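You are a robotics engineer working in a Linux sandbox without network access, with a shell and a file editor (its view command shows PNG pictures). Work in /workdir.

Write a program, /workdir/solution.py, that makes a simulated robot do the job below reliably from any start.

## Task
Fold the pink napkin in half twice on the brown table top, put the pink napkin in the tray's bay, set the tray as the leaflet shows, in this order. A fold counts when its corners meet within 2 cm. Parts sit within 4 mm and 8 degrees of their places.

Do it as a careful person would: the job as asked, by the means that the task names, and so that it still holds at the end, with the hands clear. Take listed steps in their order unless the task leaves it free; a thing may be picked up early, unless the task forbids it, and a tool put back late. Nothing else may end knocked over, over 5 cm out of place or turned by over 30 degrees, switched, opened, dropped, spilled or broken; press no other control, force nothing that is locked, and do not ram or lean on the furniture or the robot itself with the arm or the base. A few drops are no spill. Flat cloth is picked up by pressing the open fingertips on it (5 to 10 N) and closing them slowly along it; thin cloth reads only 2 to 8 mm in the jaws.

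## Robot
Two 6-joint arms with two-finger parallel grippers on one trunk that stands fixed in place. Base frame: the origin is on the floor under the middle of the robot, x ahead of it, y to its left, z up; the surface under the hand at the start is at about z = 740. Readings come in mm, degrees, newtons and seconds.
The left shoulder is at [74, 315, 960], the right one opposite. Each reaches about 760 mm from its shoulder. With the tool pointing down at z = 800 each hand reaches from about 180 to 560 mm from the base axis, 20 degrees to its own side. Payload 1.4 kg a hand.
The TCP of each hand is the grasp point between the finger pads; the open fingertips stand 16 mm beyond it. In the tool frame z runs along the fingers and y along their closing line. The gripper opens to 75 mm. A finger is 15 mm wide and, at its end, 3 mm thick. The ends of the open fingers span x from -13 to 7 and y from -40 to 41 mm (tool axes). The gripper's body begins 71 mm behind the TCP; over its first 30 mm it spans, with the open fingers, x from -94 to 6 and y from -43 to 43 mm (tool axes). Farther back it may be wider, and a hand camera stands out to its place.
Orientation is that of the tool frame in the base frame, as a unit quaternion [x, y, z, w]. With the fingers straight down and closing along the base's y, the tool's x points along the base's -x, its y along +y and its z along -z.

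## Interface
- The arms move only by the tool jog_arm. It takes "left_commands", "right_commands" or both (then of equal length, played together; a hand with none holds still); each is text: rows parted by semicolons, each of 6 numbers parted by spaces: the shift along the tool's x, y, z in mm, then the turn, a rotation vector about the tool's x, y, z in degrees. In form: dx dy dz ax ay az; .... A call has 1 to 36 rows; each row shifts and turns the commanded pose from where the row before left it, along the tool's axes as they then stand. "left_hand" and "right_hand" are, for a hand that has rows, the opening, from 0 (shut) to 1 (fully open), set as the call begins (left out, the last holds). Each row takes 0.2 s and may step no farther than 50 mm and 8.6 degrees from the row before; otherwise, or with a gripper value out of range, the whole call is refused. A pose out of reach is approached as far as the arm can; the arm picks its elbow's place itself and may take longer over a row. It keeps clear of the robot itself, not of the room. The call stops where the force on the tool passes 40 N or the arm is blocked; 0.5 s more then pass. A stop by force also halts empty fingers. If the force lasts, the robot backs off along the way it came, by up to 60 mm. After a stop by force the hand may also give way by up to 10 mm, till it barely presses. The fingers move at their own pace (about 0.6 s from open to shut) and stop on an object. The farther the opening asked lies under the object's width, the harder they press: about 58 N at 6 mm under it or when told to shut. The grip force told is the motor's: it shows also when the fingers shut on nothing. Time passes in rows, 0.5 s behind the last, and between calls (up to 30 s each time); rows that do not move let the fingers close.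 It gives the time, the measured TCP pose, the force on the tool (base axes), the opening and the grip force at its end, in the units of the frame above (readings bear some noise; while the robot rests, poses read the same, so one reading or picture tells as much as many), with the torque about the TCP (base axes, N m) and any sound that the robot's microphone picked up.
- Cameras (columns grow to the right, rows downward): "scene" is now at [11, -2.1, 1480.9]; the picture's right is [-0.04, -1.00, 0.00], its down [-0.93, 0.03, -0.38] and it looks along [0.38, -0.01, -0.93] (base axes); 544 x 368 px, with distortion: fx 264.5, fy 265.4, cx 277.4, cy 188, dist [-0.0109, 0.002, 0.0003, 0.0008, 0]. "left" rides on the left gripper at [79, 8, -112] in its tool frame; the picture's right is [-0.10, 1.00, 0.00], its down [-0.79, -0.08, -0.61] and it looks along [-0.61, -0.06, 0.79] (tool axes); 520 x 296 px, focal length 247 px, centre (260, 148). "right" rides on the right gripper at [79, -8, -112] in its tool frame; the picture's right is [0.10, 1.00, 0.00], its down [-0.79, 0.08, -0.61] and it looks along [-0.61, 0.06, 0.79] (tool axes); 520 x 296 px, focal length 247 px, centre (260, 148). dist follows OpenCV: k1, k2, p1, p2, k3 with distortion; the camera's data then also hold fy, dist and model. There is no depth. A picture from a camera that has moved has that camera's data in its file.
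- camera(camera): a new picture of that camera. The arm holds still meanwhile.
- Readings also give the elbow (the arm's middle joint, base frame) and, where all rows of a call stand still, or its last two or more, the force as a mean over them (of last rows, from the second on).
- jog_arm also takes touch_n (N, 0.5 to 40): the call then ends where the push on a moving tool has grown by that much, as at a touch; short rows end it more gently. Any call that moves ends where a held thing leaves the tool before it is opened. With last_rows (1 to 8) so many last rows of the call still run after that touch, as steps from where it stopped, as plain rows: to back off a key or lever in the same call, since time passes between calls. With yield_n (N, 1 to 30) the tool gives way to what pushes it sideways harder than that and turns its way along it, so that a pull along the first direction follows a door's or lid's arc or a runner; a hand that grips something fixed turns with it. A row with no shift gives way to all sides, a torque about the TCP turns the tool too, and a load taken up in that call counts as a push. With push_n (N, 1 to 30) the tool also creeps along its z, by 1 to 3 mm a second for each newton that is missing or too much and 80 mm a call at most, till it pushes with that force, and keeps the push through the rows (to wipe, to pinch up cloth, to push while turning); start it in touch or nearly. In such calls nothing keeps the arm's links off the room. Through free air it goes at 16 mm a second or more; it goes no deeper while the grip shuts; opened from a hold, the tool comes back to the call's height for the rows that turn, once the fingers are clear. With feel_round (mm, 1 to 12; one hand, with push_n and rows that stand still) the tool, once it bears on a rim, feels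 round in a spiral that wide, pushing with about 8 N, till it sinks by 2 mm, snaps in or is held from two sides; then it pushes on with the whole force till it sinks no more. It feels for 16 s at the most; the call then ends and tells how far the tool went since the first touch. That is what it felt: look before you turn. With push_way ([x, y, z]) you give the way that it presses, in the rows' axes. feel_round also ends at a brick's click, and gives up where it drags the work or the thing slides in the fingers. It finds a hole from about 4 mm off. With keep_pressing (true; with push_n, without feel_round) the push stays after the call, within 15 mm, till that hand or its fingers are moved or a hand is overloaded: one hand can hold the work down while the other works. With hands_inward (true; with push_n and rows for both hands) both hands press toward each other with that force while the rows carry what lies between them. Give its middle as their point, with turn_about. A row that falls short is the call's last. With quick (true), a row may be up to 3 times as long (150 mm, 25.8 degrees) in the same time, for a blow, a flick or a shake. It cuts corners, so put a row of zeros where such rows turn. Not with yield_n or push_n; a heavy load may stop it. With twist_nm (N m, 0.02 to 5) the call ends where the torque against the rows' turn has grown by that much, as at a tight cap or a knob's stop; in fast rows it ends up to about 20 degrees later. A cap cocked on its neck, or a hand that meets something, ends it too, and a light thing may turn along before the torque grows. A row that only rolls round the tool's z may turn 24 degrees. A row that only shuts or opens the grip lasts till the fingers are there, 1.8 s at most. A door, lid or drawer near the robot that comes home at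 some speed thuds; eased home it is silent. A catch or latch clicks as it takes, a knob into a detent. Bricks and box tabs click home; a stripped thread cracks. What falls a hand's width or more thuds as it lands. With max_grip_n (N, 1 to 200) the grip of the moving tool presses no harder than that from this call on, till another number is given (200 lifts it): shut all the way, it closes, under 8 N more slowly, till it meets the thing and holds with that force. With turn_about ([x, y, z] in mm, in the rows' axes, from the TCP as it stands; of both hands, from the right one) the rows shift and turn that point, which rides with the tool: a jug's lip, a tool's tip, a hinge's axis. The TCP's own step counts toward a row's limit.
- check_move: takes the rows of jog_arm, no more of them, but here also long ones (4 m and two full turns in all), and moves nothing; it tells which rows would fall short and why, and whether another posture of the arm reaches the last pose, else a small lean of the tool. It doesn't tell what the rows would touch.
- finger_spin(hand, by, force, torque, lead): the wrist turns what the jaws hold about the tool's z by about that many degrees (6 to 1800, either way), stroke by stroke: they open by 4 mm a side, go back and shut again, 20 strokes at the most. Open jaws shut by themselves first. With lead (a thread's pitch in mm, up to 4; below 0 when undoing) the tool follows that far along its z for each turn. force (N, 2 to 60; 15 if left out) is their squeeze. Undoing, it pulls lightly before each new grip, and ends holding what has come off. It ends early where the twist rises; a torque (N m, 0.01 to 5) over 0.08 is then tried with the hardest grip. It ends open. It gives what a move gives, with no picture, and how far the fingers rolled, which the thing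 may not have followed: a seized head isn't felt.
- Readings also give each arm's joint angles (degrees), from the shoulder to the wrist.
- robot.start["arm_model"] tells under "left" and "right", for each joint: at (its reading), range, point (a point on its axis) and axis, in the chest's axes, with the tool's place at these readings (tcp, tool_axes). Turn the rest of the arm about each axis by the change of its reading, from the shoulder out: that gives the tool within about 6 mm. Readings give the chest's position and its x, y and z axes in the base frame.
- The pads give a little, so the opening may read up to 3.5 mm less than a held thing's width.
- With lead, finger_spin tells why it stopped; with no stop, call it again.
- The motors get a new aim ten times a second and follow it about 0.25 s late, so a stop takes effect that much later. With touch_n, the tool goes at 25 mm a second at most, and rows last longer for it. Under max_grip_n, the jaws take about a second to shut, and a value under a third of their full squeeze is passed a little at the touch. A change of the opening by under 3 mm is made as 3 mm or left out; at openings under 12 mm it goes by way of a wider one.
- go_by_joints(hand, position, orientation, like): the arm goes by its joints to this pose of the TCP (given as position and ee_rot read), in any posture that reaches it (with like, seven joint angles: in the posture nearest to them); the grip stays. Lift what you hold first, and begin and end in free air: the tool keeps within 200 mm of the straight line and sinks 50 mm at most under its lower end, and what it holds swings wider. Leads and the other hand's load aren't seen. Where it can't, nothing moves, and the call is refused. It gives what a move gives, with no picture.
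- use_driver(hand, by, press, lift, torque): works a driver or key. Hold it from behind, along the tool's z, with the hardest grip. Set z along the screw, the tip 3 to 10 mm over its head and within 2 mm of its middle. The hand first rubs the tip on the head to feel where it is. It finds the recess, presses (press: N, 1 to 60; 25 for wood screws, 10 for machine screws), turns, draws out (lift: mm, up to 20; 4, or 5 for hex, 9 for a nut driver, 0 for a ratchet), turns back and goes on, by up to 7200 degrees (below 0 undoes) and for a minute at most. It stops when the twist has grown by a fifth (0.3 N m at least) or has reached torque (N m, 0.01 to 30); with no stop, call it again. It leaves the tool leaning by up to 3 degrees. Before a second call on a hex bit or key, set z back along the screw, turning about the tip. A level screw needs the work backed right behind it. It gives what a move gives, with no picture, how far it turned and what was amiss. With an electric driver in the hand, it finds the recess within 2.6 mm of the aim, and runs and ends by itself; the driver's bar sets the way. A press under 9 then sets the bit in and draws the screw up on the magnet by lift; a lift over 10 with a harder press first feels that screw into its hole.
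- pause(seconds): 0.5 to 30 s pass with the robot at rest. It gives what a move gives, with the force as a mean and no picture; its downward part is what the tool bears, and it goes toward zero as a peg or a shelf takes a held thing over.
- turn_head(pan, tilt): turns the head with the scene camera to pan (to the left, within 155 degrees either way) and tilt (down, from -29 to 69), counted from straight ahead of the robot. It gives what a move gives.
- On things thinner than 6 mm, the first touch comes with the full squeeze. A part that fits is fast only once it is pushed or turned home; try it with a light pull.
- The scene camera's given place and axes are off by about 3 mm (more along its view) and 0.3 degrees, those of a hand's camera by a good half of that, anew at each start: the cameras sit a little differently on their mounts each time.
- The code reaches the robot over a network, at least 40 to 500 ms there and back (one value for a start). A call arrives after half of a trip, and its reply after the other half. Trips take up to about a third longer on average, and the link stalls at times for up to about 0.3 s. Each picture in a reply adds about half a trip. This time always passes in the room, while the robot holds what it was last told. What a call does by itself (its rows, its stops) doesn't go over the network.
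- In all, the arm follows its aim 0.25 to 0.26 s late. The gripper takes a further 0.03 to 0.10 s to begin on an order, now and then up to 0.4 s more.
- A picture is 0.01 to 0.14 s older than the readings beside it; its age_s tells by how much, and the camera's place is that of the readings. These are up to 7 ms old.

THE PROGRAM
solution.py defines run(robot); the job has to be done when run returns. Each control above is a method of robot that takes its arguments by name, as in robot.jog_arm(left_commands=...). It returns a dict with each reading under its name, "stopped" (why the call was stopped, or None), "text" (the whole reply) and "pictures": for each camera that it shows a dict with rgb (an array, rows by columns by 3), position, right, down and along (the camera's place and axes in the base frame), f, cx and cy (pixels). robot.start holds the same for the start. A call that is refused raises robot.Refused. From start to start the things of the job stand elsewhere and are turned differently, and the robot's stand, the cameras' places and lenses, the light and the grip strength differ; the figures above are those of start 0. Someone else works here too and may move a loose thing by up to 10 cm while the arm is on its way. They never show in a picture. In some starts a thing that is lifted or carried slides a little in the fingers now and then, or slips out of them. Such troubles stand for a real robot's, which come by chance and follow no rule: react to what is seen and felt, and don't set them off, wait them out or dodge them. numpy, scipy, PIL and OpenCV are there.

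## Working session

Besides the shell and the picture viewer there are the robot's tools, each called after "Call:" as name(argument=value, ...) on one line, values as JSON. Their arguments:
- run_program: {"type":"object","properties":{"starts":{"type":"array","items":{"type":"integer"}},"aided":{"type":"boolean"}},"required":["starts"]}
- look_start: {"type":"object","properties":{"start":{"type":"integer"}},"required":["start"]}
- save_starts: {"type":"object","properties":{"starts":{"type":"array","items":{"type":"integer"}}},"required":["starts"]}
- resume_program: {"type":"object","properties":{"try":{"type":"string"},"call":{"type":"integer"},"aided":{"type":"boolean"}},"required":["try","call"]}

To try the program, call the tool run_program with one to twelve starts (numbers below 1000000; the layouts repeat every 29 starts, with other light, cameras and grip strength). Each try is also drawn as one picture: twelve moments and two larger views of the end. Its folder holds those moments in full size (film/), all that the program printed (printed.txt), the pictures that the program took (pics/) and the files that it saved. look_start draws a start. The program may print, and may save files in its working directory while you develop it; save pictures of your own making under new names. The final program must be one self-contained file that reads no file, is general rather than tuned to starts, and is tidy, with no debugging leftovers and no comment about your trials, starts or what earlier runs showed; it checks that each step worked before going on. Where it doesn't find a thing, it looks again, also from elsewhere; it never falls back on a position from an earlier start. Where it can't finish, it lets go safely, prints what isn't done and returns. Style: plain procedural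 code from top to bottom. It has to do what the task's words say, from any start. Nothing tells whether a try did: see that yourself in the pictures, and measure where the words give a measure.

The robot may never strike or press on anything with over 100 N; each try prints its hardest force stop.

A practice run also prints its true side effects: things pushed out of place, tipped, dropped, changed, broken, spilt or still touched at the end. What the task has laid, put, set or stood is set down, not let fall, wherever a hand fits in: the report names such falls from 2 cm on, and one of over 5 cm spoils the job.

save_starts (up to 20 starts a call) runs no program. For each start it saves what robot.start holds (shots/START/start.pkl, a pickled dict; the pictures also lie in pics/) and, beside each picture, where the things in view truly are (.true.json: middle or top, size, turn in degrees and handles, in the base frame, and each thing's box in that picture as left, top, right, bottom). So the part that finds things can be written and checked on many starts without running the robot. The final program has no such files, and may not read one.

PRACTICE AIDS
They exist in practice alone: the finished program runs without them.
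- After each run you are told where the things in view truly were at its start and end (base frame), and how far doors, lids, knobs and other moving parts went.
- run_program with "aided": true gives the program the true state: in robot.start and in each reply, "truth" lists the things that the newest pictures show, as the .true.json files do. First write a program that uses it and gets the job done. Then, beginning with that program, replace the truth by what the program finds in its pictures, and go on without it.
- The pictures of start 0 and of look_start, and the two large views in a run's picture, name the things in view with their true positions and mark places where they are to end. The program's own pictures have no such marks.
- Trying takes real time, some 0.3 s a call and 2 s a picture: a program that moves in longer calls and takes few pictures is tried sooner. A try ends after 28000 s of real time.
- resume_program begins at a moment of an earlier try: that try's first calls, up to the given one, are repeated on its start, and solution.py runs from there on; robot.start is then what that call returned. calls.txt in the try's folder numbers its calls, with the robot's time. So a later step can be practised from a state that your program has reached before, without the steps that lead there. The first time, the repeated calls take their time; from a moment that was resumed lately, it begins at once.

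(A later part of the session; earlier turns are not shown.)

```bash
cd /workdir/dev; cat src/40_napkin.py
```

```text
# ---------------------------------------------------------------- the napkin: what all steps share

NAPKIN = 324.0
PINCH_WIDTH, PINCH_FORCE = 50.0, 8.0
FLAPS = (42.0, 45.0)


def flat_pose(point, yaw):
    return shift([point[0], point[1], TABLE]) @ turn(Z, yaw)


def napkin_outline(camera='scene'):
    """Points on the napkin's outline, as far as a camera sees it."""
    view = look(camera)
    return on_plane(view, napkin_edge(view), TABLE + 2)


def find_napkin():
    for _ in range(3):
        park_both()
        outline = napkin_outline()
        if len(outline) > 60:
            return outline
    raise Mishap('the napkin is not to be seen')


def expect_napkin(outline):
    """Make sure that the napkin still lies within this outline."""
    gaps = norm(napkin_outline()[:, None] - outline, axis=-1).min(1)
    dbg('still', len(gaps), np.percentile(gaps, 75) if len(gaps) else -1)  # DEV
    if len(gaps) > 30 and np.percentile(gaps, 75) > 10:
        raise Mishap('the napkin has been moved')


def edge_at(points, axis, way, low=-999, high=999):
    """Where an outline ends along an axis, going this way, between two values of the other axis."""
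    reach = way * points[(points[:, 1 - axis] > low) & (points[:, 1 - axis] < high), axis]
    return way * np.median(reach[reach > np.percentile(reach, 97) - 14]) if len(reach) > 3 else np.nan


def sure(*measures):
    if np.isnan(measures).any():
        raise Mishap('an edge of the napkin is not to be seen')
    return measures


def napkin_frame(outline):
    """The level pose in the middle of the near edge, with the napkin's depth and width."""
    frame = flat_pose(outline.mean(0), (cv2.minAreaRect(outline[:, :2].astype(np.float32))[2] + 45) % 90 - 45)
    for _ in range(2):
        local = carried(inv(frame), outline)
        right, left = (edge_at(local, Y, way) for way in (-1, 1))
        inner = (right + left) / 2
        nears = sure(edge_at(local, X, -1, right, inner), edge_at(local, X, -1, inner, left))
        skew = np.degrees(2 * (nears[0] - nears[1]) / (left - right))
        frame = frame @ shift([np.mean(nears), inner, 0]) @ turn(Z, skew)
    return frame, edge_at(carried(inv(frame), outline), X, 1), left - right


def tip_pose(point, yaw, pitch):
    """The tool pose whose fingertips touch down at this point."""
    pose = tool_pose(point, yaw, pitch)
    lean = (UP @ pose[..., :3, :3])[..., :1]
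    return pose @ shift(np.array([1.5, 0, 0]) - FINGERTIP + np.clip(lean / 0.1, -1, 1) * [7.5, 0, 0])


def fingertips(hand):
    return place_of(tool(hand) @ shift(FINGERTIP - [1.5, 0, 0]))


def leaning(pose, toward, angle):
    """The pose with the hand leant over toward a heading, about its fingertips."""
    tip = shift(place_of(pose @ shift(FINGERTIP))) @ turn(Z, toward)
    return tip @ turn(Y, angle) @ inv(tip) @ pose


def eased(hand, path):
    """The path with the hand leant toward its shoulder wherever the joints need that."""
    tilts, back = np.arange(0, 56, 4), bearing(hand, place_of(path)) + 180
    slack = np.minimum(leeway(hand, leaning(path, back, tilts[:, None])), 8)
    need = gaussian_filter1d(maximum_filter1d(tilts[slack.argmax(0)], 7).astype(float), 1.3)
    return leaning(path, back, need)


def room_for_both(paths, width=12):
    apart = gap_between(*(body_points(hand, paths[hand][::2], width) for hand in SIDE)).min()
    return min(apart - 12, *(clearance(hand, paths[hand][::2], width, table=20, other=paths[OTHER[hand]][::2]).min()
                             for hand in SIDE))


def room_on_table(frame, low, high):
    """How far a patch keeps from the table's edge and from all that stands on the table."""
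    points = carried(frame, np.array(list(product(*np.linspace(low, high, 12).T, [8]))))
    gaps = [gap_to_edge(points), gap_to_fittings(points)]
    return np.min(gaps + [gap_to_thing(thing, points) for thing in WORLD.things])


def approach(hand, pose, width, height=25):
    reach_for(hand, raised(pose, height), 1.5, max_grip_n=200, **{hand + '_hand': width / JAWS})


def lift_off(hands, height=22):
    for hand in hands:
        ARM[hand].push = np.zeros(3)
    follow({hand: line(tool(hand), raised(tool(hand), height), count=5) for hand in hands}, free=False)
    for hand in hands:
        renew_aim(hand)


def holds_cloth(hand):
    return 1.0 < ARM[hand].width < 14


def expect_cloth(*hands):
    if not all(map(holds_cloth, hands)):
        raise Mishap('the fingers have missed the napkin')


def draw_off(width, ways):
    """Open the fingers to this width and take them off the cloth by way of these shifts."""
    jog({hand: np.zeros((3, 6)) for hand in ways}, **{hand + '_hand': width / JAWS for hand in ways})
    paths = {hand: lines([ARM[hand].goal] + [shift(by) @ ARM[hand].goal for by in way], 7) for hand, way in ways.items()}
    follow({hand: eased(hand, path) if leeway(hand, path).min() < 1 else path for hand, path in paths.items()})


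# ---------------------------------------------------------------- turning it over, and the first fold

def pinch(grips):
    """Press the open fingertips on the cloth, rock them until both bear on it, and close them along it."""
    follow({hand: line(tool(hand), raised(grip, 8), count=4) for hand, grip in grips.items()})
    follow({hand: line(raised(grip, 8), raised(grip, -2), count=4) for hand, grip in grips.items()}, free=False)
    for hand in grips:
        ARM[hand].push = -PINCH_FORCE * UP
    follow({hand: [raised(grip, -2)] for hand, grip in grips.items()}, free=False)
    for gain in (6, 5, 4, 3):
        dbg('  rock', *['%s %.2f %d' % (hand[0], ARM[hand].torque[Y], ARM[hand].force[Z]) for hand in grips])  # DEV
        rows = {hand: [row_to(hand, leaning(ARM[hand].aim, 0, gain * ARM[hand].torque[Y])), np.zeros(6)]
                for hand in grips if abs(ARM[hand].torque[Y]) > 0.11}
        if rows:
            jog(rows)
    dbg('  rock', *['%s %.2f %d' % (hand[0], ARM[hand].torque[Y], ARM[hand].force[Z]) for hand in grips])  # DEV
    jog({hand: np.zeros((14, 6)) for hand in grips}, push_n=PINCH_FORCE, **{hand + '_hand': 0.0 for hand in grips})
    lift_off(grips, 12)
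    r4('pinched')  # DEV
    expect_cloth(*grips)


def line_across(outline, rows):
    """The level pose in the middle of a line, and its length. Its ends lie this far from the near edge."""
    near, _, width = napkin_frame(outline)
    local, ends = carried(inv(near), outline), []
    for side, row in zip((1, -1), rows):
        x = edge_at(local, X, -1, *sorted(side * (width / 2 - np.array([14, 50])))) + row
        ends.append(sure(x, edge_at(local, Y, side, x - 25, x + 25), 0))
    left, right = carried(near, np.array(ends))
    return flat_pose((left + right) / 2, heading(left - right) - 90), norm(left - right)


def lay_paths(start, end, width, keys, lean, pitches):
    """Paths that lift the napkin by a line across it and lay it down again, this line leading.

    The keys are (x from the end, height, rows) on the way.
    """
    paths = {}
    for (hand, side), pitch in zip(SIDE.items(), pitches):
        grip = tip_pose([0, side * (width / 2 - 11), 1], -90 * side, pitch)
        held = leaning(shift([0, side * max(2, 160 - width / 2), 0]) @ grip, 180, lean)
        poses = [start @ raised(grip, 12)] + [end @ shift([x, 0, height]) @ held for x, height, _ in keys]
        legs = [line(*leg, count=key[2]) for *leg, key in zip(poses, poses[1:], keys)]
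        paths[hand] = np.concatenate([[start @ grip], eased(hand, np.concatenate(legs))])
    return paths


def plan_lay(start, ends, width, keys_to, leans, pitches):
    """Paths that leave the hands room. Of ends, leans and pitches, the first ones are the best."""
    choices = []
    for hand, side in SIDE.items():
        grips = start @ tip_pose(np.tile([0, side * (width / 2 - 11), 1.0], (len(pitches), 1)), -90 * side, pitches)
        room = clearance(hand, np.array([grips, raised(grips, 25)]), PINCH_WIDTH, table=20,
                         other=parking_pose(OTHER[hand]), slack=3)
        choices.append(pitches[room.min(0) > 7])
    options = product(enumerate(ends[:8]), enumerate(leans), product(choices[0], choices[1][:2]))
    for (_, end), (_, lean), pair in sorted(options, key=lambda one: one[0][0] + 3 * one[1][0] + norm(one[2]) / 4):
        paths = lay_paths(start, end, width, keys_to(end), lean, pair)
        if room_for_both(paths) > 7:
            dbg('lay', pose_step(end)[[0, 1, 5]], np.array(pair), lean, keys_to(end)[1][0])  # DEV
            return paths
    raise Crowded('the hands have no room beside the napkin')


def lift_and_lay(outline, paths, last_rows):
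    """Before the last rows the hands stop, so that the napkin hangs still."""
    for hand, path in paths.items():
        approach(hand, path[0], PINCH_WIDTH)
    expect_napkin(outline)
    # A pinch that misses rumples the napkin. Turning it over and back again makes it lie smooth.
    WORLD.turns_due = WORLD.turns_due or 2
    pinch({hand: path[0] for hand, path in paths.items()})
    follow({hand: path[1:-last_rows] for hand, path in paths.items()})
    r4('hang')  # DEV
    follow({hand: path[-last_rows:] for hand, path in paths.items()})
    r4('laid')  # DEV


def places_to_lay(near, goal_x, low, high, rate):
    """Level poses in line with the napkin whose patch has room, the best rated first."""
    ends = [near @ shift([goal_x - near[0, 3] + x, y, 0]) @ turn(Z, yaw)
            for x, y, yaw in product(range(-40, 81, 20), range(-8, 25, 8), (0, -heading(near[:3, 0])))]
    rooms = np.array([room_on_table(end, low, high) for end in ends])
    rated = [(rate(end) + min(room, 15), end) for end, room in zip(ends, rooms) if room > -2]
    return [end for _, end in sorted(rated, key=lambda entry: -entry[0])]


def turn_napkin_over(pitches):
    """Its corners nest best when the folds are made from its other side.

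    It is lifted close to its near edge and laid down away from the robot. A flap stays on top.
    """
    outline = find_napkin()
    start, width = line_across(outline, FLAPS)
    hang = 251
    goal_x = max(WORLD.table[0] - TABLE_HALF[0] + 22 + hang, 550)
    dbg('line', pose_step(start)[[0, 1, 5]], width)  # DEV

    def keys_to(end):
        return ((start[0, 3] - end[0, 3] + 80, hang + 45, 20), (-hang - 50, hang + 45, 10),
                (-hang - 35, hang + 10, 6), (-40, 14, 27), (0, 7, 6))

    ends = places_to_lay(start, goal_x, (-hang - 5, -width / 2), (22, width / 2),
                         lambda end: -0.2 * abs(end[0, 3] - goal_x))
    lift_and_lay(outline, plan_lay(start, ends, width, keys_to, (0, 15, 30), pitches), 33)
    WORLD.turns_due -= 1
    draw_off(16, {hand: ([12, 0, 3], [12, 0, 48]) for hand in SIDE})


def first_fold(pitches):
    outline = find_napkin()
    start, width = line_across(outline, [NAPKIN / 2] * 2)
    dbg('line', pose_step(start)[[0, 1, 5]], width, 'depth', napkin_frame(outline)[1])  # DEV

    def keys_to(end):
        trail = np.clip(WORLD.leaflet[0, 3] - end[0, 3] - 5, 165, 220)
        return ((start[0, 3] - end[0, 3], 185, 12), (trail, 176, 10), (0.88 * trail, 160, 5),
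                (0.72 * trail, 147, 5), (0.42 * trail, 80, 9), (0, 7, 15))

    def rate(end):
        return min(hold_room(end @ shift([-10, -width / 2, 0])), 14) - 0.1 * abs(end[0, 3] - 385)

    ends = places_to_lay(start, 380, (-14, -width / 2), (NAPKIN / 2, width / 2), rate)
    lift_and_lay(outline, plan_lay(start, ends, width, keys_to, (30, 15), pitches), 34)
    draw_off(16, {hand: ([-30, 0, 3], [-30, 0, 48]) for hand in SIDE})


# ---------------------------------------------------------------- the second fold

# Where the left hand takes the strip, from the right end of its crease, and where the right hand
# takes it, from the corners at that end: (across, along).
CREASE_HOLD, CORNER_HOLD = np.array([16.0, 36, 0]), np.array([-28.0, 22, 0])
RUN_UP = 40.0


def scoop_pose(point, yaw, lean, width, swing=0):
    """The hand on its side, with its lower fingertip at this point."""
    pose = tool_pose(point, yaw, lean, 90) @ turn(Y, swing) @ shift([1.5, width / 2, -16])
    return raised(pose, point[2] - carried(pose, finger_points(width, -1))[:, 2].min())


def hold_poses(strip, corner=(155, 0, 0)):
    """Where the left hand scoops the crease, and where the right one goes under the end and stops."""
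    return (strip @ scoop_pose(CREASE_HOLD, -20, 40, 40),
            strip @ scoop_pose([55, CORNER_HOLD[1] + 6, 0], 102, 40, 50, -15),
            strip @ scoop_pose(corner + CORNER_HOLD, 102, 40, 50, -15))


def hold_room(strip):
    crease, entry, corner = hold_poses(strip)
    left = np.array([shift(-RUN_UP * strip[:3, 0]) @ crease, crease])
    right = np.array([shift(-30 * strip[:3, 1] + 8 * UP) @ entry, corner])
    return min(clearance(hand, poses, 40, table=20, other=parking_pose(OTHER[hand])).min()
               for hand, poses in zip(SIDE, (left, right)))


def feel_table(hand, pose):
    """Touch down at a pose on the table. Gives how much higher the table seems there."""
    follow({hand: line(tool(hand), raised(pose, -10), count=8)}, free=False)
    return carried(tool(hand), finger_points(ARM[hand].width, -1))[:, 2].min() - TABLE


def slide_to(hand, goal):
    """Slide a fingertip along just over the table, making up step by step for what the joints lag."""
    lead = np.zeros(3)
    for pose in [*line(raised(tool(hand), goal[2, 3] - tool(hand)[2, 3]), goal, 6.5), goal]:
        follow({hand: [shift(lead) @ pose]}, free=False, onward=True)
        lead = np.clip(lead + 0.6 * place_of(pose - tool(hand)), -7, 7)
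        dbg('  slide', I(place_of(pose - tool(hand))))  # DEV


def clamp(hand, pose, width):
    """Bring the upper finger down on what lies on the lower one."""
    follow({hand: line(pose, pose @ shift([0, 6 - width / 2, 0]), count=3)}, free=False, **{hand + '_hand': 12 / JAWS})
    open_to(hand, 0, 4)
    expect_cloth(hand)


def corner_of(points, near, ways):
    """The outermost corner of an outline near a point, looking these ways along x and y."""
    close = points[norm(points[:, :2] - near[:2], axis=1) < 45]
    if len(close) < 8:
        return None
    reach = close[:, :2] @ ways
    return (close[reach > reach.max() - 3].mean(0) + [*ways, 0]) * [1, 1, 0]


def lift_near_edge(outline, frame, grip, width):
    """The left hand scoops the near edge and lifts it. Gives the pose at which it took hold."""
    across, along = frame[:3, 0], frame[:3, 1]
    approach('left', shift(-RUN_UP * across) @ grip, width, 18)
    expect_napkin(outline)
    grip = raised(grip, feel_table('left', shift(-RUN_UP * across) @ grip) + 1.5)
    slide_to('left', grip)
    clamp('left', raised(grip, 1.5), width)
    r4('crease')  # DEV
    held = tool('left')
    glide('left', shift(42 * UP + 12 * along + 10 * across) @ leaning(held, heading(along), 30), 8)
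    return held


def reach_under(outside, entry, grip, left_goal):
    """The right hand goes under all layers of the lifted end, and takes them as the left one comes down."""
    start = shift(outside + 8 * UP) @ entry
    approach('right', start, 50)
    peep('before')  # DEV
    follow({'right': lines([tool('right'), start, raised(entry, 3)], 7)})
    height = feel_table('right', entry) + 2
    glide('right', raised(entry, height), 6)
    follow({'right': line(tool('right'), raised(grip, height), count=16),
            'left': line(tool('left'), left_goal, count=16)})
    peep('under')  # DEV
    clamp('right', raised(grip, height), 50)
    r4('corner')  # DEV


def carry_paths(strip, goals):
    """Arcs over the strip's middle. The left hand rolls and swings round, as when turning a page."""
    angles, yaw, points = np.linspace(0, np.pi, 37)[1:], heading(strip[:3, 0]), {}
    shares, turned = 0.35 * (1 - np.cos(angles)) + 0.3 * angles / np.pi, np.clip((angles / np.pi - 0.05) / 0.73, 0, 1)
    for hand, goal in zip(SIDE, goals):
        way = goal - fingertips(hand)
        points[hand] = fingertips(hand) + np.outer(shares, way) + np.outer((0.35 * norm(way) - 20) * np.sin(angles), UP)
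    tip = shift([1.5, 0, 0] - FINGERTIP)
    right = eased('right', tool_pose(points['right'], yaw + 102, 40 - 25 * shares, 90) @ turn(Y, -15) @ tip)
    lefts = [eased('left', tool_pose(points['left'], yaw - 20 + swing * turned,
                                     40 + lean * turned + 10 * np.sin(angles), 90 - roll * turned) @ tip)
             for swing, lean, roll in ((22, 9, 146), (14, 7, 152), (7, 4, 158), (0, 2, 160), (0, 0, 145))]
    rooms = [min(clearance('left', left[9:], 4, table=20, other=right[9:]).min(), 2) for left in lefts]
    dbg('page', np.array(rooms, float))  # DEV
    return {'left': lefts[np.argmax(rooms)], 'right': right}


def second_fold():
    outline = find_napkin()
    near = napkin_frame(outline)[0]
    local = carried(inv(near), outline)
    right, left = sure(*(edge_at(local, Y, way, 40, 140) for way in (-1, 1)))
    crease, far = sure(*(edge_at(local, X, way, right + 12, right + 50) for way in (-1, 1)))
    strip = near @ shift([crease - 4, right, 0])
    across, along = strip[:3, 0], strip[:3, 1]
    corner = np.array(sure(far - crease + 4, edge_at(local, Y, -1, far - 40, far - 8) - right, 0))
    dbg('strip', pose_step(strip)[[0, 1, 5]], 'corner', corner[:2], corner_of(carried(inv(strip), outline), corner, (1, -1)), left - right, 'c', carried(inv(strip), C())[:, :2].ravel().astype(int))  # DEV
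    crease_grip, entry, corner_grip = hold_poses(strip, corner)
    reach_under(-32 * along, entry, corner_grip, raised(lift_near_edge(outline, strip, crease_grip, 40), 4))
    if ARM['right'].width < 1.75:
        raise Mishap('the fingers have only one layer')
    holds = {hand: carried(inv(strip), fingertips(hand)[None])[0] - corner for hand in SIDE}

    # Pull the strip taut and toward the right arm.
    pull = np.clip(strip[1, 3] + NAPKIN - 110, 22, 110)
    follow({hand: lines([tool(hand), raised(tool(hand), 25), shift(35 * UP - (pull + more) * along) @ tool(hand)], 7)
            for hand, more in zip(SIDE, (0, 10))})
    expect_cloth(*SIDE)

    # Stop on the way up, to see the corners that are to be met. Small differences count only in part.
    pulled = (corner + holds['right'] - carried(inv(strip), fingertips('right')[None])[0])[Y]
    guess = np.array([corner[0] - 7, left - right - pulled - 6, 0])
    goals = carried(strip, guess + [holds['left'] * [1, -1, 0] + [-4, -32, 24], holds['right'] * [1, -1, 0] + [-1, -5, 16]])
    paths = carry_paths(strip, goals)
    follow({hand: path[:14] for hand, path in paths.items()})
    target = corner_of(carried(inv(strip), napkin_outline('right')), guess, (1, 1))
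    dbg('end', target, 'guess', guess[:2], 'c', carried(inv(strip), C())[:, :2].ravel().astype(int), 'holds', holds['left'][:2], holds['right'][:2])  # DEV
    seen = 0 * UP if target is None else target - guess
    change = strip[:3, :3] @ (seen - np.clip([0.5, 0.7, 0] * seen, -8, 8))
    changes = shift(np.outer(np.minimum(np.arange(1, 23) / 14, 1), change))
    follow({hand: changes @ path[14:] for hand, path in paths.items()})
    expect_cloth(*SIDE)
    r4('landed')  # DEV
    dbg('tips', I(fingertips('right') - C()[0]), I(fingertips('left') - C()[0]), 'miss', *[I(fingertips(h) - g - change) for h, g in zip(SIDE, goals)])  # DEV
    peep('landed')  # DEV

    # The corners stand up between the right fingers, which stroke them over as they leave.
    draw_off(14, {'left': (-32 * across + 8 * UP, -36 * across + 50 * UP)})
    settle({'right': ARM['right'].goal}, 2.5)
    r4('alone')  # DEV
    draw_off(20, {'right': (34 * along + 3 * UP, 38 * along + 50 * UP)})
    look('right')  # DEV


# ---------------------------------------------------------------- into the bay

BAY = np.array([-42.0, 0, TRAY_FLOOR])
BITE = 38.0


def drag_path(grip, goal):
    """Into line with the bay and low over its wall, so that the napkin trails flat behind its crease."""
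    along = WORLD.tray[:3, 1]
    run, high = place_of(grip - goal) @ along, raised(goal, 12)
    keys = [grip, shift(30 * UP - 25 * along) @ grip, shift(0.55 * run * along) @ high, shift(50 * along) @ high, goal]
    return eased('right', lines(keys, 9))


def lies_in_bay(outline):
    return np.percentile(carried(inv(WORLD.tray), outline)[:, Y], 90) < TRAY_HALF[Y]


def put_napkin_in_bay():
    """The left hand lifts the folded corner; the right one takes the middle of the crease and draws it in."""
    outline = find_napkin()
    find_tray_again(look('scene'))
    if lies_in_bay(outline):
        return
    right = sure(edge_at(outline, Y, -1))[0]
    near, far = sure(*(edge_at(outline, X, way, right + 45, right + 120) for way in (-1, 1)))
    edge, crease = sure(edge_at(outline, X, -1, right + 20, right + 55), edge_at(outline, Y, -1, near + 50, far - 50))
    corner, middle = flat_pose([edge - 4, right], 0), flat_pose([(near + far) / 2 - 3, crease], 0)
    dbg('quarter', place_of(corner), place_of(middle), far - near, edge_at(outline, Y, 1) - crease)  # DEV
    across, along = corner[:3, 0], corner[:3, 1]
    grip = middle @ scoop_pose([0, BITE, 0], 96, 50, 50, -8)
    held = lift_near_edge(outline, corner, corner @ scoop_pose([18, 38, 0], -30, 42, 50), 50)
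    reach_under(-(BITE + 14) * along, shift(-16 * across) @ grip, grip, raised(leaning(held, 90, 30), 10))
    draw_off(16, {'left': (-28 * across + 4 * UP, -28 * across + 45 * UP)})
    r4('alone')  # DEV

    goal = WORLD.tray @ shift(BAY + [0, -NAPKIN / 4 - 3, 20]) @ inv(middle) @ grip @ shift([0, -19, 0])
    follow({'right': drag_path(tool('right'), goal)})
    expect_cloth('right')
    r4('there')  # DEV
    draw_off(46, {'right': (8 * UP - 34 * along, 60 * UP - 40 * along)})
    WORLD.mind_napkin = True
    if not lies_in_bay(find_napkin()):
        raise Mishap('the napkin has not come into the bay')
```

```bash
cd /workdir/dev; cat src/50_parts.py
```

```text
# ---------------------------------------------------------------- planning a grip

# How a thing is held: heights on its axis, angles of the hand to that axis, and how far toward the
# fingertips it sits, each with the best first. The second table serves to stand a lying thing up,
# the third to move it as it lies.
HOLDS = {'flute': ((58, 50, 66, 78), (35, 40, 30, 45, 20, 50, 60, 10), (0,)),
         'sleeve': ((42, 36), (30, 20, 40, 10, 0, 48, 55, 62), (0, 8)),
         'bottle': ((156,), (20, 10, 30, 0, 40, 50, 60, 70), (0,)),
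         'vase': ((45, 36), (35, 45, 25, 15, 0, 55), (0,)),
         'rose': ((106,), (55, 50, 60, 65), (6,))}
RAISING = {'flute': ((60, 72), (50, 58, 42), (0,)), 'sleeve': ((28,), (50, 42, 58), (0,)),
           'bottle': ((72, 86), (62, 70, 54), (0,)), 'vase': ((38,), (50, 57, 42), (2,)),
           'rose': HOLDS['rose']}
SQUARE_ON = (88, -88, 103, -73, 73, -103, 118, -58, 58, -118, 133, -43, 43, -133)
ACROSS = {'flute': ((58, 72, 44), SQUARE_ON, (0,)), 'sleeve': ((22,), SQUARE_ON, (0,)),
          'bottle': ((62, 80), SQUARE_ON, (0,)), 'vase': ((30,), SQUARE_ON, (3,)),
          'rose': ((62, 48, 30), (83, -83, 98, -68, 68, -98, 113, -53, 53, -113, 125, -40, 40, -125), (9,))}
SPINS = turn(Z, np.arange(0, 360, 10))
BACK_OFF = 85.0
HOVER = 17.0


def girth(kind, grip):
    """The opening with which the fingers hold a thing."""
    if kind == 'rose':
        return 30.0 if grip[2, 3] > 95 else 2 * radius_at(kind, 0)
    return 2 * radius_at(kind, grip[2, 3] + np.linspace(-12, 40 * abs(grip[2, 2]), 14)).max()


def grip_pose(height, angle, out):
    """The tool's pose in the frame of the thing that it holds."""
    return tool_pose([0, 0, height], 0, angle) @ shift([4, 0, -out])


def rim_shows(poses, load, middle, radius):
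    """What share of a hole's rim the hand's camera sees from each pose, past its load and all else."""
    rim, shares = middle + radius * level(np.arange(0, 360, 15)), []
    for pose in poses:
        rays = carried(inv(pose), rim) - CAMERA
        seen = in_sight(Record(pose=pose @ shift(CAMERA)), rim + UP, also=[Record(kind=load.kind, pose=pose @ load.pose)])
        shares.append((seen & (np.arctan2(-rays[:, 0], rays[:, 2]) > np.radians(7.5))).mean())
    return np.array(shares)


def best_poses(hand, thing, poses, grip, width, rises):
    """Tool poses for this grip on a thing at any of these poses, with their ratings and rooms."""
    tools = (poses[:, None] @ SPINS @ grip).reshape(-1, 4, 4)
    order = np.repeat(np.arange(len(poses)), len(SPINS))
    ends = tools, raised(tools, rises[-1]), tools @ shift([0, 0, -BACK_OFF])
    slack = np.min([leeway(hand, end) for end in ends], 0)
    usable = (slack > 3) & (tools[:, 2, 2] < -0.2) & (abs(tools[:, 2, 1]) < 0.35)
    tools, order, slack = tools[usable], order[usable], slack[usable]
    ways = [tools @ shift([0, 0, -back]) for back in (0, 25, 55, BACK_OFF)]
    ways += [raised(tools, rise) for rise in rises]
    room = clearance(hand, np.array(ways), width, but=[thing], table=13, fittings=10,
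                     other=parking_pose(OTHER[hand])).min(0)
    twist = abs(joints_for(hand, tools)[:, 4:] - [90, 0]).sum(1)
    rating = np.minimum(room, 12) + 0.2 * np.minimum(room, 25) + 0.3 * np.minimum(slack, 12)
    return tools, rating - 0.02 * twist - 0.1 * order - 20 * abs(tools[:, 2, 1]), room


def plan_move(hand, thing, goals, holds, rise=25, hole=None):
    """The grip, and the tool poses at which to take a thing and to set it down at one of the goals."""
    plans = []
    for choice in product(*map(enumerate, holds[thing.kind])):
        ranks, hold = np.transpose(choice)
        grip = grip_pose(*hold)
        load = Record(kind=thing.kind, pose=inv(grip))
        held = load_balls(load)
        if held[held[:, 0] > -100, 2].min() < -67 or not len(goals):
            continue
        for spare in (24, 13):
            width = min(girth(thing.kind, grip) + spare, JAWS)
            takes, rating, room = best_poses(hand, thing, thing.pose[None], grip, width, [25])
            if room.max(initial=0) > 9:
                break
        if room.max(initial=0) < 3:
            continue
        puts, put_rating, put_room = best_poses(hand, thing, goals, grip, girth(thing.kind, grip) + 8, [rise / 2, rise])
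        if put_room.max(initial=0) > 1:
            if hole:
                shows = rim_shows(raised(puts, 20 + HOVER), load, place_of(goals[0]) + 20 * UP, hole)
                put_rating += 30 * np.minimum(shows, 0.4)
            plans.append(Record(hand=hand, grip=grip, width=width, take=takes[rating.argmax()],
                                goal=puts[put_rating.argmax()] @ inv(grip), room=room[rating.argmax()],
                                score=rating.max() + put_rating.max() - ranks @ [1.5, 1, 4] + 0.1 * spare))
    return max(plans, key=lambda plan: plan.score, default=None)


def free_spots(thing, around, reach=100):
    """Places on the table near a point that are clear of everything else, the best first."""
    spots = cells(around[:2] - reach, around[:2] + reach, 25).reshape(-1, 3)
    gaps = [gap_to_edge(spots) + 20, gap_to_fittings(spots + 10 * UP)]
    gaps += [gap_to_thing(other, spots + 10 * UP) for other in WORLD.things if other is not thing]
    room = np.min(gaps, 0)
    stretch = np.maximum(spots[:, 0] - 560, 0)
    order = (norm(spots[:, :2] - around[:2], axis=1) + 1.5 * stretch - 5 * np.minimum(room, 90)).argsort()
    return spots[order][room[order] > 68]


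def lying_poses(thing, spots):
    return np.array([lying_pose(thing.kind, spot, yaw) for spot in spots for yaw in range(0, 360, 30)])


def relay_point():
    """Where both hands reach."""
    return np.array([max(WORLD.table[0] - TABLE_HALF[0] + 120, 400), WORLD.tray[1, 3] + 270, TABLE])


# ---------------------------------------------------------------- taking and setting down

def load_pose(hand):
    return tool(hand) @ ARM[hand].load.pose


def foot(hand):
    return place_of(load_pose(hand))


def move_load(hand, poses, **options):
    follow({hand: np.array(poses) @ inv(ARM[hand].load.pose)}, free=False, **options)


def lower(hand, aim, drop, lag=4.5):
    """Let the tool down in small steps, in line with a pose, until it lags because something bears it."""
    height, lags = tool(hand)[2, 3], []
    while height > aim[2, 3] - drop:
        height -= 2.5
        follow({hand: [raised(aim, height - aim[2, 3])]}, free=False, onward=True)
        lags.append(tool(hand)[2, 3] - height)
        if lags[-1] > min(lags) + lag:
            break
    dbg('  lags', np.array(lags))  # DEV


def take(thing, plan):
    """Look at a thing from close by, take it and lift it a little."""
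    hand, arm, before = plan.hand, ARM[plan.hand], thing.pose
    show_plan(thing, plan)  # DEV
    reach_for(hand, plan.take @ shift([0, 0, -BACK_OFF]), 3, max_grip_n=60, **{hand + '_hand': plan.width / JAWS})
    agree, thing.shown = refit([look(hand)], thing), np.inf
    dbg('confirm %.2f' % agree, place_of(thing.pose - before))  # DEV
    if agree < 0.3:
        raise Mishap('the %s is not where it was' % thing.kind)
    grip = thing.pose @ inv(before) @ plan.take
    lowest = carried(grip, hand_balls(plan.width)[:, :3])[:, 2].min() - TABLE - ground_at(place_of(grip)[None])[0]
    grip = raised(grip, max(0, 1 - lowest))
    glide(hand, grip @ shift([0, 0, -24]), 12, within=2)
    if thing.kind == 'rose' and lowest < 5:
        glide(hand, raised(grip, 6), 5, free=False)
        lower(hand, grip, 14)
        follow({hand: [raised(tool(hand), 1)]}, free=False)
    else:
        glide(hand, grip, 5, free=upright(thing))
    open_to(hand, 0, 9)
    width = girth(thing.kind, plan.grip)
    dbg('gripped', arm.width, 'of', width)  # DEV
    if not max(2, width - 9) < arm.width < width + 6:
        raise Mishap('the fingers have missed the %s' % thing.kind)
    held = inv(tool(hand)) @ thing.pose @ inv(before) @ plan.take @ inv(plan.grip)
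    held[1, 3] -= place_of(held @ shift([0, 0, plan.grip[2, 3]]))[1]
    arm.load = Record(kind=thing.kind, pose=held, thing=thing, width=arm.width)
    forget(thing)
    lifted = raised(tool(hand), 18)
    glide(hand, lifted, 5)
    settle({hand: lifted}, 4)


def fit_load(hand, views):
    """See how the load sits in the hand. It may slide between the pads and swing about their middle."""
    load, held = ARM[hand].load, load_pose(hand)
    pivot = tool(hand) @ turn(Y, np.degrees(np.arctan2(load.pose[0, 2], load.pose[2, 2])))
    fits = []
    for swing, slide in ((0, 0), (0, -14), (14, 0), (-14, 0), (28, 0), (-28, 0)):
        start = nudged(held, pivot, np.array([0, 0, slide, 0, swing, 0]))
        pose, agree = fit_thing(views, load, start, [2.5, 1.2, 5, 1, 4, 1], pivot)
        fits.append((np.nan_to_num(agree) - 0.1 * bool(fits), pose))
        if fits[-1][0] > 0.5:
            break
    agree, pose = max(fits, key=lambda fit: fit[0])
    dbg('  load %.2f' % agree, len(fits), place_of(pose - held), 'tilt', np.degrees(np.arcsin(pose[:2, 2])))  # DEV
    if agree > 0.3:
        load.pose = inv(tool(hand)) @ pose


def let_go(hand, spare=10):
    """Open the fingers a little and draw them back."""
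    arm = ARM[hand]
    open_to(hand, arm.width + spare, 5)
    backs = tool(hand) @ shift(np.arange(8, BACK_OFF + 4, 8)[:, None] * -UP)
    follow({hand: eased(hand, backs) if leeway(hand, backs).min() < 1 else backs}, free=False)
    renew_aim(hand)


def release(hand, pose, seat=None):
    """Leave the load at a pose and make sure that it stays there."""
    thing, ARM[hand].load = ARM[hand].load.thing, None
    follow({hand: [tool(hand)]}, free=False)
    thing.pose, thing.shown = pose, np.inf
    WORLD.things.append(thing)
    let_go(hand)
    agree = refit([look(hand)], thing)
    tell_left(thing, pose, agree, seat)  # DEV
    stays = agree > (0.3 if seat is None else 0.5)
    if seat is not None:
        thing.pose = pose
        if not stays:
            park_both()
            stays = showing(look('scene'), thing) > 0.2
    if not stays:
        raise Mishap('the %s has not stayed where it was put' % thing.kind)
    thing.shown, thing.seat = 0, seat


def set_down(hand, goal):
    load = ARM[hand].load
    reach_for(hand, raised(goal, 16) @ inv(load.pose), 3)
    fit_load(hand, [look(hand)])
    glide(hand, raised(goal, 6) @ inv(load.pose), 3.5, free=False)
    lower(hand, goal @ inv(load.pose), 14)
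    release(hand, goal)


def move_thing(thing, plan):
    take(thing, plan)
    set_down(plan.hand, plan.goal)


def plan_aside(thing, spots):
    """A plan to move a thing to one of these spots, standing or lying as it does."""
    if upright(thing):
        return plan_move('left', thing, shift(spots[:12]), HOLDS)
    return plan_move('left', thing, lying_poses(thing, spots[:12:2]), ACROSS)


def plan_closer(thing):
    """A plan to stand a thing, or else to lay it, where the right hand can take it."""
    spots = free_spots(thing, relay_point() - (0 if upright(thing) else np.array([30, 20, 0])))
    hands = sorted(SIDE, key=lambda hand: norm(middle_of(thing) - root(hand)))
    for hand in hands * (thing.kind != 'rose'):
        plan = plan_move(hand, thing, shift(spots[:3]), HOLDS if upright(thing) else RAISING)
        if plan:
            return plan
    if upright(thing):
        return None
    grip, goals = grip_pose(*(values[0] for values in RAISING[thing.kind])), lying_poses(thing, spots[:12:2])
    rated = np.array([best_poses('right', thing, goal[None], grip, 60, [25])[1].max(initial=0) for goal in goals])
    choices = [goals[np.argsort(-rated)[:min(14, (rated > 10).sum())]]]
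    if norm((middle_of(thing) - relay_point())[:2]) > 100:
        choices.append(goals)
    return next(filter(None, (plan_move(hand, thing, goals, ACROSS) for goals in choices for hand in hands)), None)


def free_of_neighbour(thing):
    """Move the neighbour away that keeps the hands from a thing."""
    things = WORLD.things
    neighbours = [other for other in loose_things() if other is not thing and other.kind != 'block']
    for other in sorted(neighbours, key=lambda other: norm(middle_of(other) - middle_of(thing)))[:3]:
        forget(other)
        helps, WORLD.things = plan_closer(thing), things
        spots = free_spots(other, middle_of(other), 250)
        spots = spots[np.minimum(norm(spots - middle_of(thing), axis=1), norm(spots - relay_point(), axis=1)) > 170]
        plan = helps and plan_aside(other, spots)
        if plan:
            return move_thing(other, plan)
    raise Mishap('no hand can take the %s' % thing.kind)


def rake_free(thing):
    """Draw a lying thing off what it lies against, with the open fingers astride it and above the tray's wall."""
    height, yaw = RAISING[thing.kind][0][0], heading(thing.pose[:3, 2])
    width = min(2 * radius_at(thing.kind, height) + 20, JAWS)
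    spot = place_of(levelled(thing.pose @ shift(height * UP)))
    way = max(45 * level(yaw + np.array([90, -90])), key=lambda way: gap_to_fittings(surface_points(thing) + way).mean())
    for tips, pitch, facing, hand in product((WALL_TOP + 3, RAIL_TOP + 2), (0, 15, -15, 30, -30), (0, 180), SIDE):
        poses = shift([50 * UP, 0 * UP, way, way + 50 * UP]) @ tip_pose(spot + tips * UP, yaw + facing, pitch)
        if clearance(hand, poses, width, but=[thing], fittings=7, other=parking_pose(OTHER[hand]), slack=5).min() > 7:
            dbg('rake', hand, thing.kind, I(spot), I(way), tips, pitch)  # DEV
            reach_for(hand, poses[0], **{hand + '_hand': width / JAWS})
            follow({hand: lines(poses, 5)}, free=False)
            thing.shown = np.inf
            return True
    return False


def clear_around_napkin(margin):
    """Move the parts that lie on the napkin, or stand this close beside it, farther off."""
    for _ in range(6):
        near, depth, width = napkin_frame(find_napkin())

        def gap(points):
            return gap_to_box(near, [-200, -width / 2, -99], [max(depth, 300) + 25, width / 2, 300], points)

        close = [thing for thing in loose_things() if thing.kind != 'block'
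                 and gap(surface_points(thing)).min() < margin + {'rose': 12, 'bottle': 40}.get(thing.kind, 0)]
        for thing in sorted(close, key=lambda thing: (not upright(thing), gap(middle_of(thing)))):
            spots = free_spots(thing, middle_of(thing), 400)
            plan = plan_aside(thing, spots[(gap(spots) > margin + 85 + 30 * (thing.kind == 'bottle')) & (carried(inv(near), spots)[:, Y] > 0)])
            if plan:
                move_thing(thing, plan)
                break
        else:
            return


# ---------------------------------------------------------------- setting the tray

# The leaflet's steps: the thing, its hole, how high over the hole's floor it rests and enters, how far
# the hand must be able to raise it, and by how much its rounded foot looks farther off than it is.
STEPS = [Record(**dict(zip(('kind', 'hole', 'rest', 'rim', 'rise', 'beyond'), step))) for step in (
    ('sleeve', 'sleeve', 0, 20, 60, 2.1), ('bottle', 'sleeve', 4, 44, 120, 0),
    ('vase', 'vase', 0, 20, 60, 1.3), ('rose', 'vase', 14, 84, 110, 0),
    ('flute', 'left flute', 0, 20, 60, 1.2), ('flute', 'right flute', 0, 20, 60, 1.2))]


def seat_pose(step, height):
    return WORLD.tray @ shift([HOLE_X, HOLES[step.hole][0], TRAY_FLOOR + height])


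def sighting(view, point, across, along):
    """A point with the weight that a picture gives it: more across the line of sight than along it."""
    ray = unit(point - place_of(view.pose))
    return point, (np.eye(3) - np.outer(ray, ray)) / across ** 2 + np.outer(ray, ray) / along ** 2


def fuse(sightings):
    return np.linalg.solve(sum(weight for _, weight in sightings), sum(weight @ point for point, weight in sightings))


def without_load(view, lift=0.0):
    return hide(view, [Record(kind=ARM['right'].load.kind, pose=raised(load_pose('right'), lift))])


def see_hole(step, mouth):
    """Fit the right hand's load and find its hole, in one picture. Also gives how much of the rim shows.

    The rim is masked while the load is fitted, or it would pass for the load's foot.
    """
    view, radius = look('right'), HOLES[step.hole][1]
    rail = hide(view, WORLD.things)
    point, share = find_hole(without_load(rail, 10), mouth, radius)
    rim = covered(view, point + radius * level(np.arange(0, 360, 12)[:, None] + [0, 12]), 2)
    view.hidden = view.hidden | (rim & ~without_load(rail, 10).hidden & (share > 0.14))
    fit_load('right', [view])
    point, share = find_hole(without_load(rail), mouth, radius)
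    dbg('  hole %.2f' % share, point - mouth)  # DEV
    return sighting(view, point, 0.4, 50), share


def sight_hole(step, mouth, seen, doubt):
    """A list with the best sighting of a hole so far. Where too little of it shows, look from aside."""
    sight, share = see_hole(step, mouth)
    if share > 0.3 or (seen and share > 0.14 and norm(sight[0] - mouth) < doubt):
        return [sight]
    if seen:
        return seen
    load, start = ARM['right'].load, raised(tool('right'), mouth[2] + HOVER - foot('right')[2])
    offsets = np.array(list(product((0, 15, 28), (-36, -22, 22, 36), (0, 14))))
    poses = shift(offsets @ turn(Z, heading(start[:3, 2]))[:3, :3].T) @ start
    room = clearance('right', poses, load.width, load, table=13)
    rating = rim_shows(poses, load, mouth, HOLES[step.hole][1]) - 0.002 * norm(offsets, axis=1)
    sights = [(share, sight)]
    for pose in poses[room > 4][np.argsort(-rating[room > 4])[:2]]:
        glide('right', pose, 8)
        sights.append(see_hole(step, mouth)[::-1])
        glide('right', start, 8)
        if sights[-1][0] > 0.3:
            break
    share, sight = max(sights, key=lambda entry: entry[0])
    if share < 0.14:
        raise Mishap('the place for the %s is not to be seen' % step.kind)
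    return [sight]


def sight_holder(step, mouth, seen):
    """A list with the best sighting so far of the mouth of the sleeve or the vase.

    The left hand looks on from the side. The load in its picture tells how the two arms differ.
    """
    load, views = ARM['right'].load, [look('right'), look('left')]
    view, holder = views[1], next(thing for thing in WORLD.things if thing.kind == step.hole)
    view.hidden |= covered(view, [carried(tool('right'), np.array(list(product((-22, 22), repeat=3))))])
    pose, agree = fit_thing([view], load, load_pose('right'), [6, 6, 6, 2, 4, 2], tool('right'))
    dbg('  watch %.2f' % agree, place_of(pose) - foot('right'))  # DEV
    if not agree > 0.3:
        fit_load('right', views[:1])
        return seen
    offset = place_of(tool('right') - pose @ inv(load.pose))
    view.pose = shift(offset) @ view.pose
    fit_load('right', views)
    fits = [fit_thing([without_load(view)], holder, shift(guess - step.rim * UP), [6, 6, 5, 0.7, 0.7, 0.7], shift(guess))
            for guess in (mouth, place_of(seat_pose(step, step.rim)) + offset)]
    pose, agree = max(fits, key=lambda fit: np.nan_to_num(fit[1]))
    dbg('  holder %.2f' % agree, place_of(pose @ shift(step.rim * UP)) - mouth)  # DEV
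    return [sighting(view, place_of(pose @ shift(step.rim * UP)), 0.4, 6)] if agree > 0.22 else seen


def run_up(goal, lead):
    """The joints stick, so come down on a pose from above, again and again until it is met.

    lead is how far the command has to lie beside the goal; gives what it has become.
    """
    for attempt in range(5):
        aim = shift(lead) @ goal
        move_load('right', [*line(load_pose('right'), raised(aim, 26), 10), *line(raised(aim, 26), aim, 4.5)])
        miss = foot('right') - place_of(goal)
        dbg('  run up', miss)  # DEV
        if norm(miss[:2]) < 1.0 + 0.15 * attempt:
            break
        lead = lead - miss * [1, 1, 0.4] * (0.9 if attempt == 0 else 0.6)
    return lead


def wobble(aim, angle):
    """Rock the load round on its foot under a light push, so that it works its way into a hole."""
    centre = raised(aim, foot('right')[2] - aim[2, 3])
    swings = np.interp(np.arange(28), [-1, 3, 18, 27], [0, angle, angle, 0])[:, None] * level(45 * np.arange(28))
    ARM['right'].push = -2 * UP
    move_load('right', nudged(centre, centre, np.c_[0 * swings, swings]))
    ARM['right'].push = np.zeros(3)


def sink_in(step, mouth, aim):
    """Let the load down into a mouth, as long as it makes headway. Gives whether it is home."""
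    for _ in range(3):
        lower('right', aim @ inv(ARM['right'].load.pose), step.rim - step.rest + 12)
        tell_depth('low', step, mouth, aim)  # DEV
        depth = mouth[2] - foot('right')[2]
        if depth > 0.75 * (step.rim - step.rest) + 3 * (step.kind == 'bottle'):
            return True
        wobble(aim, np.degrees(1.6 / radius_at(step.kind, 10)) * (step.kind != 'rose'))
        tell_depth('wob', step, mouth, aim)  # DEV
        if mouth[2] - foot('right')[2] < depth + 2:
            break
    return False


def roomy_spin(step, mouth, spin):
    """This spin of the load, or the nearest other one, at which the hand has room all the way in."""
    load, way = ARM['right'].load, shift(mouth + np.outer((step.rest - step.rim, 0, HOVER), UP))
    for change in (0, 10, -10, 20, -20, 30, -30):
        room = clearance('right', way @ turn(Z, spin + change) @ inv(load.pose), load.width, table=13, fittings=12)
        if room.min() > (0 if change else -4):
            return spin + change
    raise Mishap('the %s has swung too far in the fingers' % step.kind)


def insert(step, spin):
    """Put the right hand's load into its place, turned about its own axis by spin."""
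    load, into_rail = ARM['right'].load, step.kind in step.hole
    mouth = place_of(seat_pose(step, step.rim))
    known, seen, felt, lead, tries = [(mouth, np.eye(3) / 7 ** 2)], [], [], np.zeros(3), 0

    def over(point, height):
        return shift(point + height * UP) @ turn(Z, spin) @ inv(load.pose)

    reach_for('right', over(mouth, HOVER + 3), 3)
    for attempt in range(10):
        if not into_rail and (attempt == 0 or not seen):
            peek('left', mouth + 10 * UP, (0, -25, 25)[attempt % 3], 45, distance=270, room=35, slant=22)
        seen = sight_hole(step, mouth, seen, 9 if tries else 5) if into_rail else sight_holder(step, mouth, seen)
        mouth, ahead = fuse(known + seen + felt), level(heading(tool('right')[:3, 2]))
        tell_aim(step, mouth, ahead)  # DEV
        spin, before = roomy_spin(step, mouth, spin), spin
        ready = spin == before and (seen or attempt > 1)
        if ready and into_rail and not felt:
            glide('right', over(mouth - 10 * ahead, 9), 4, free=False)
            lower('right', over(mouth - 10 * ahead, 0), 22, lag=7.5)
            tell_depth('touch', step, mouth)  # DEV
            felt = [(foot('right'), np.outer(UP, UP) / 0.3 ** 2)]
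            mouth = fuse(known + seen + felt)
        elif ready:
            # The left camera tells least along its line of sight, so that is where to search.
            search_way = level(heading(mouth - place_of(tool('left')))) * (not into_rail)
            aim = shift(mouth + step.beyond * ahead + (0, 4, -4, 8, -8)[tries % 5] * search_way) @ turn(Z, spin)
            lead, tries = run_up(raised(aim, 7), lead), tries + 1
            if sink_in(step, mouth, shift(lead) @ aim):
                seat = seat_pose(step, step.rest)
                return release('right', seat, inv(WORLD.tray) @ seat)
            if into_rail and tries % 3 == 0:
                seen, felt = [], []
        glide('right', raised(tool('right'), mouth[2] + HOVER - foot('right')[2]), 5, free=False)
        glide('right', over(mouth, HOVER), 5, within=4)
    raise Mishap('the %s does not go in' % step.kind)


def set_part(step):
    for attempt in range(8):
        survey()
        loose = [thing for thing in loose_things() if thing.kind == step.kind]
        if not loose:
            raise Mishap('the %s is not to be seen' % step.kind)
        thing = min(loose, key=lambda thing: thing.pose[1, 3])
        # For a thing that has fallen by the tray, the hand has to come close to the napkin.
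        gap = gap_to_fittings(surface_points(thing)).min()
        WORLD.mind_napkin = gap > 30
        if attempt < 2 and gap < 16 and not upright(thing) and not ground_at(middle_of(thing)[None])[0] and rake_free(thing):
            continue
        if thing.pose[1, 3] < relay_point()[1] + 120 and upright(thing) != (step.kind == 'rose'):
            plan = plan_move('right', thing, seat_pose(step, step.rest)[None], HOLDS, step.rise,
                             HOLES[step.hole][1] if step.kind in step.hole else None)
            if plan and plan.room > 7:
                take(thing, plan)
                return insert(step, heading(plan.goal[:3, 0]))
        plan = plan_closer(thing)
        if plan:
            move_thing(thing, plan)
        else:
            free_of_neighbour(thing)
    raise Mishap('the right hand cannot take the %s' % step.kind)
```

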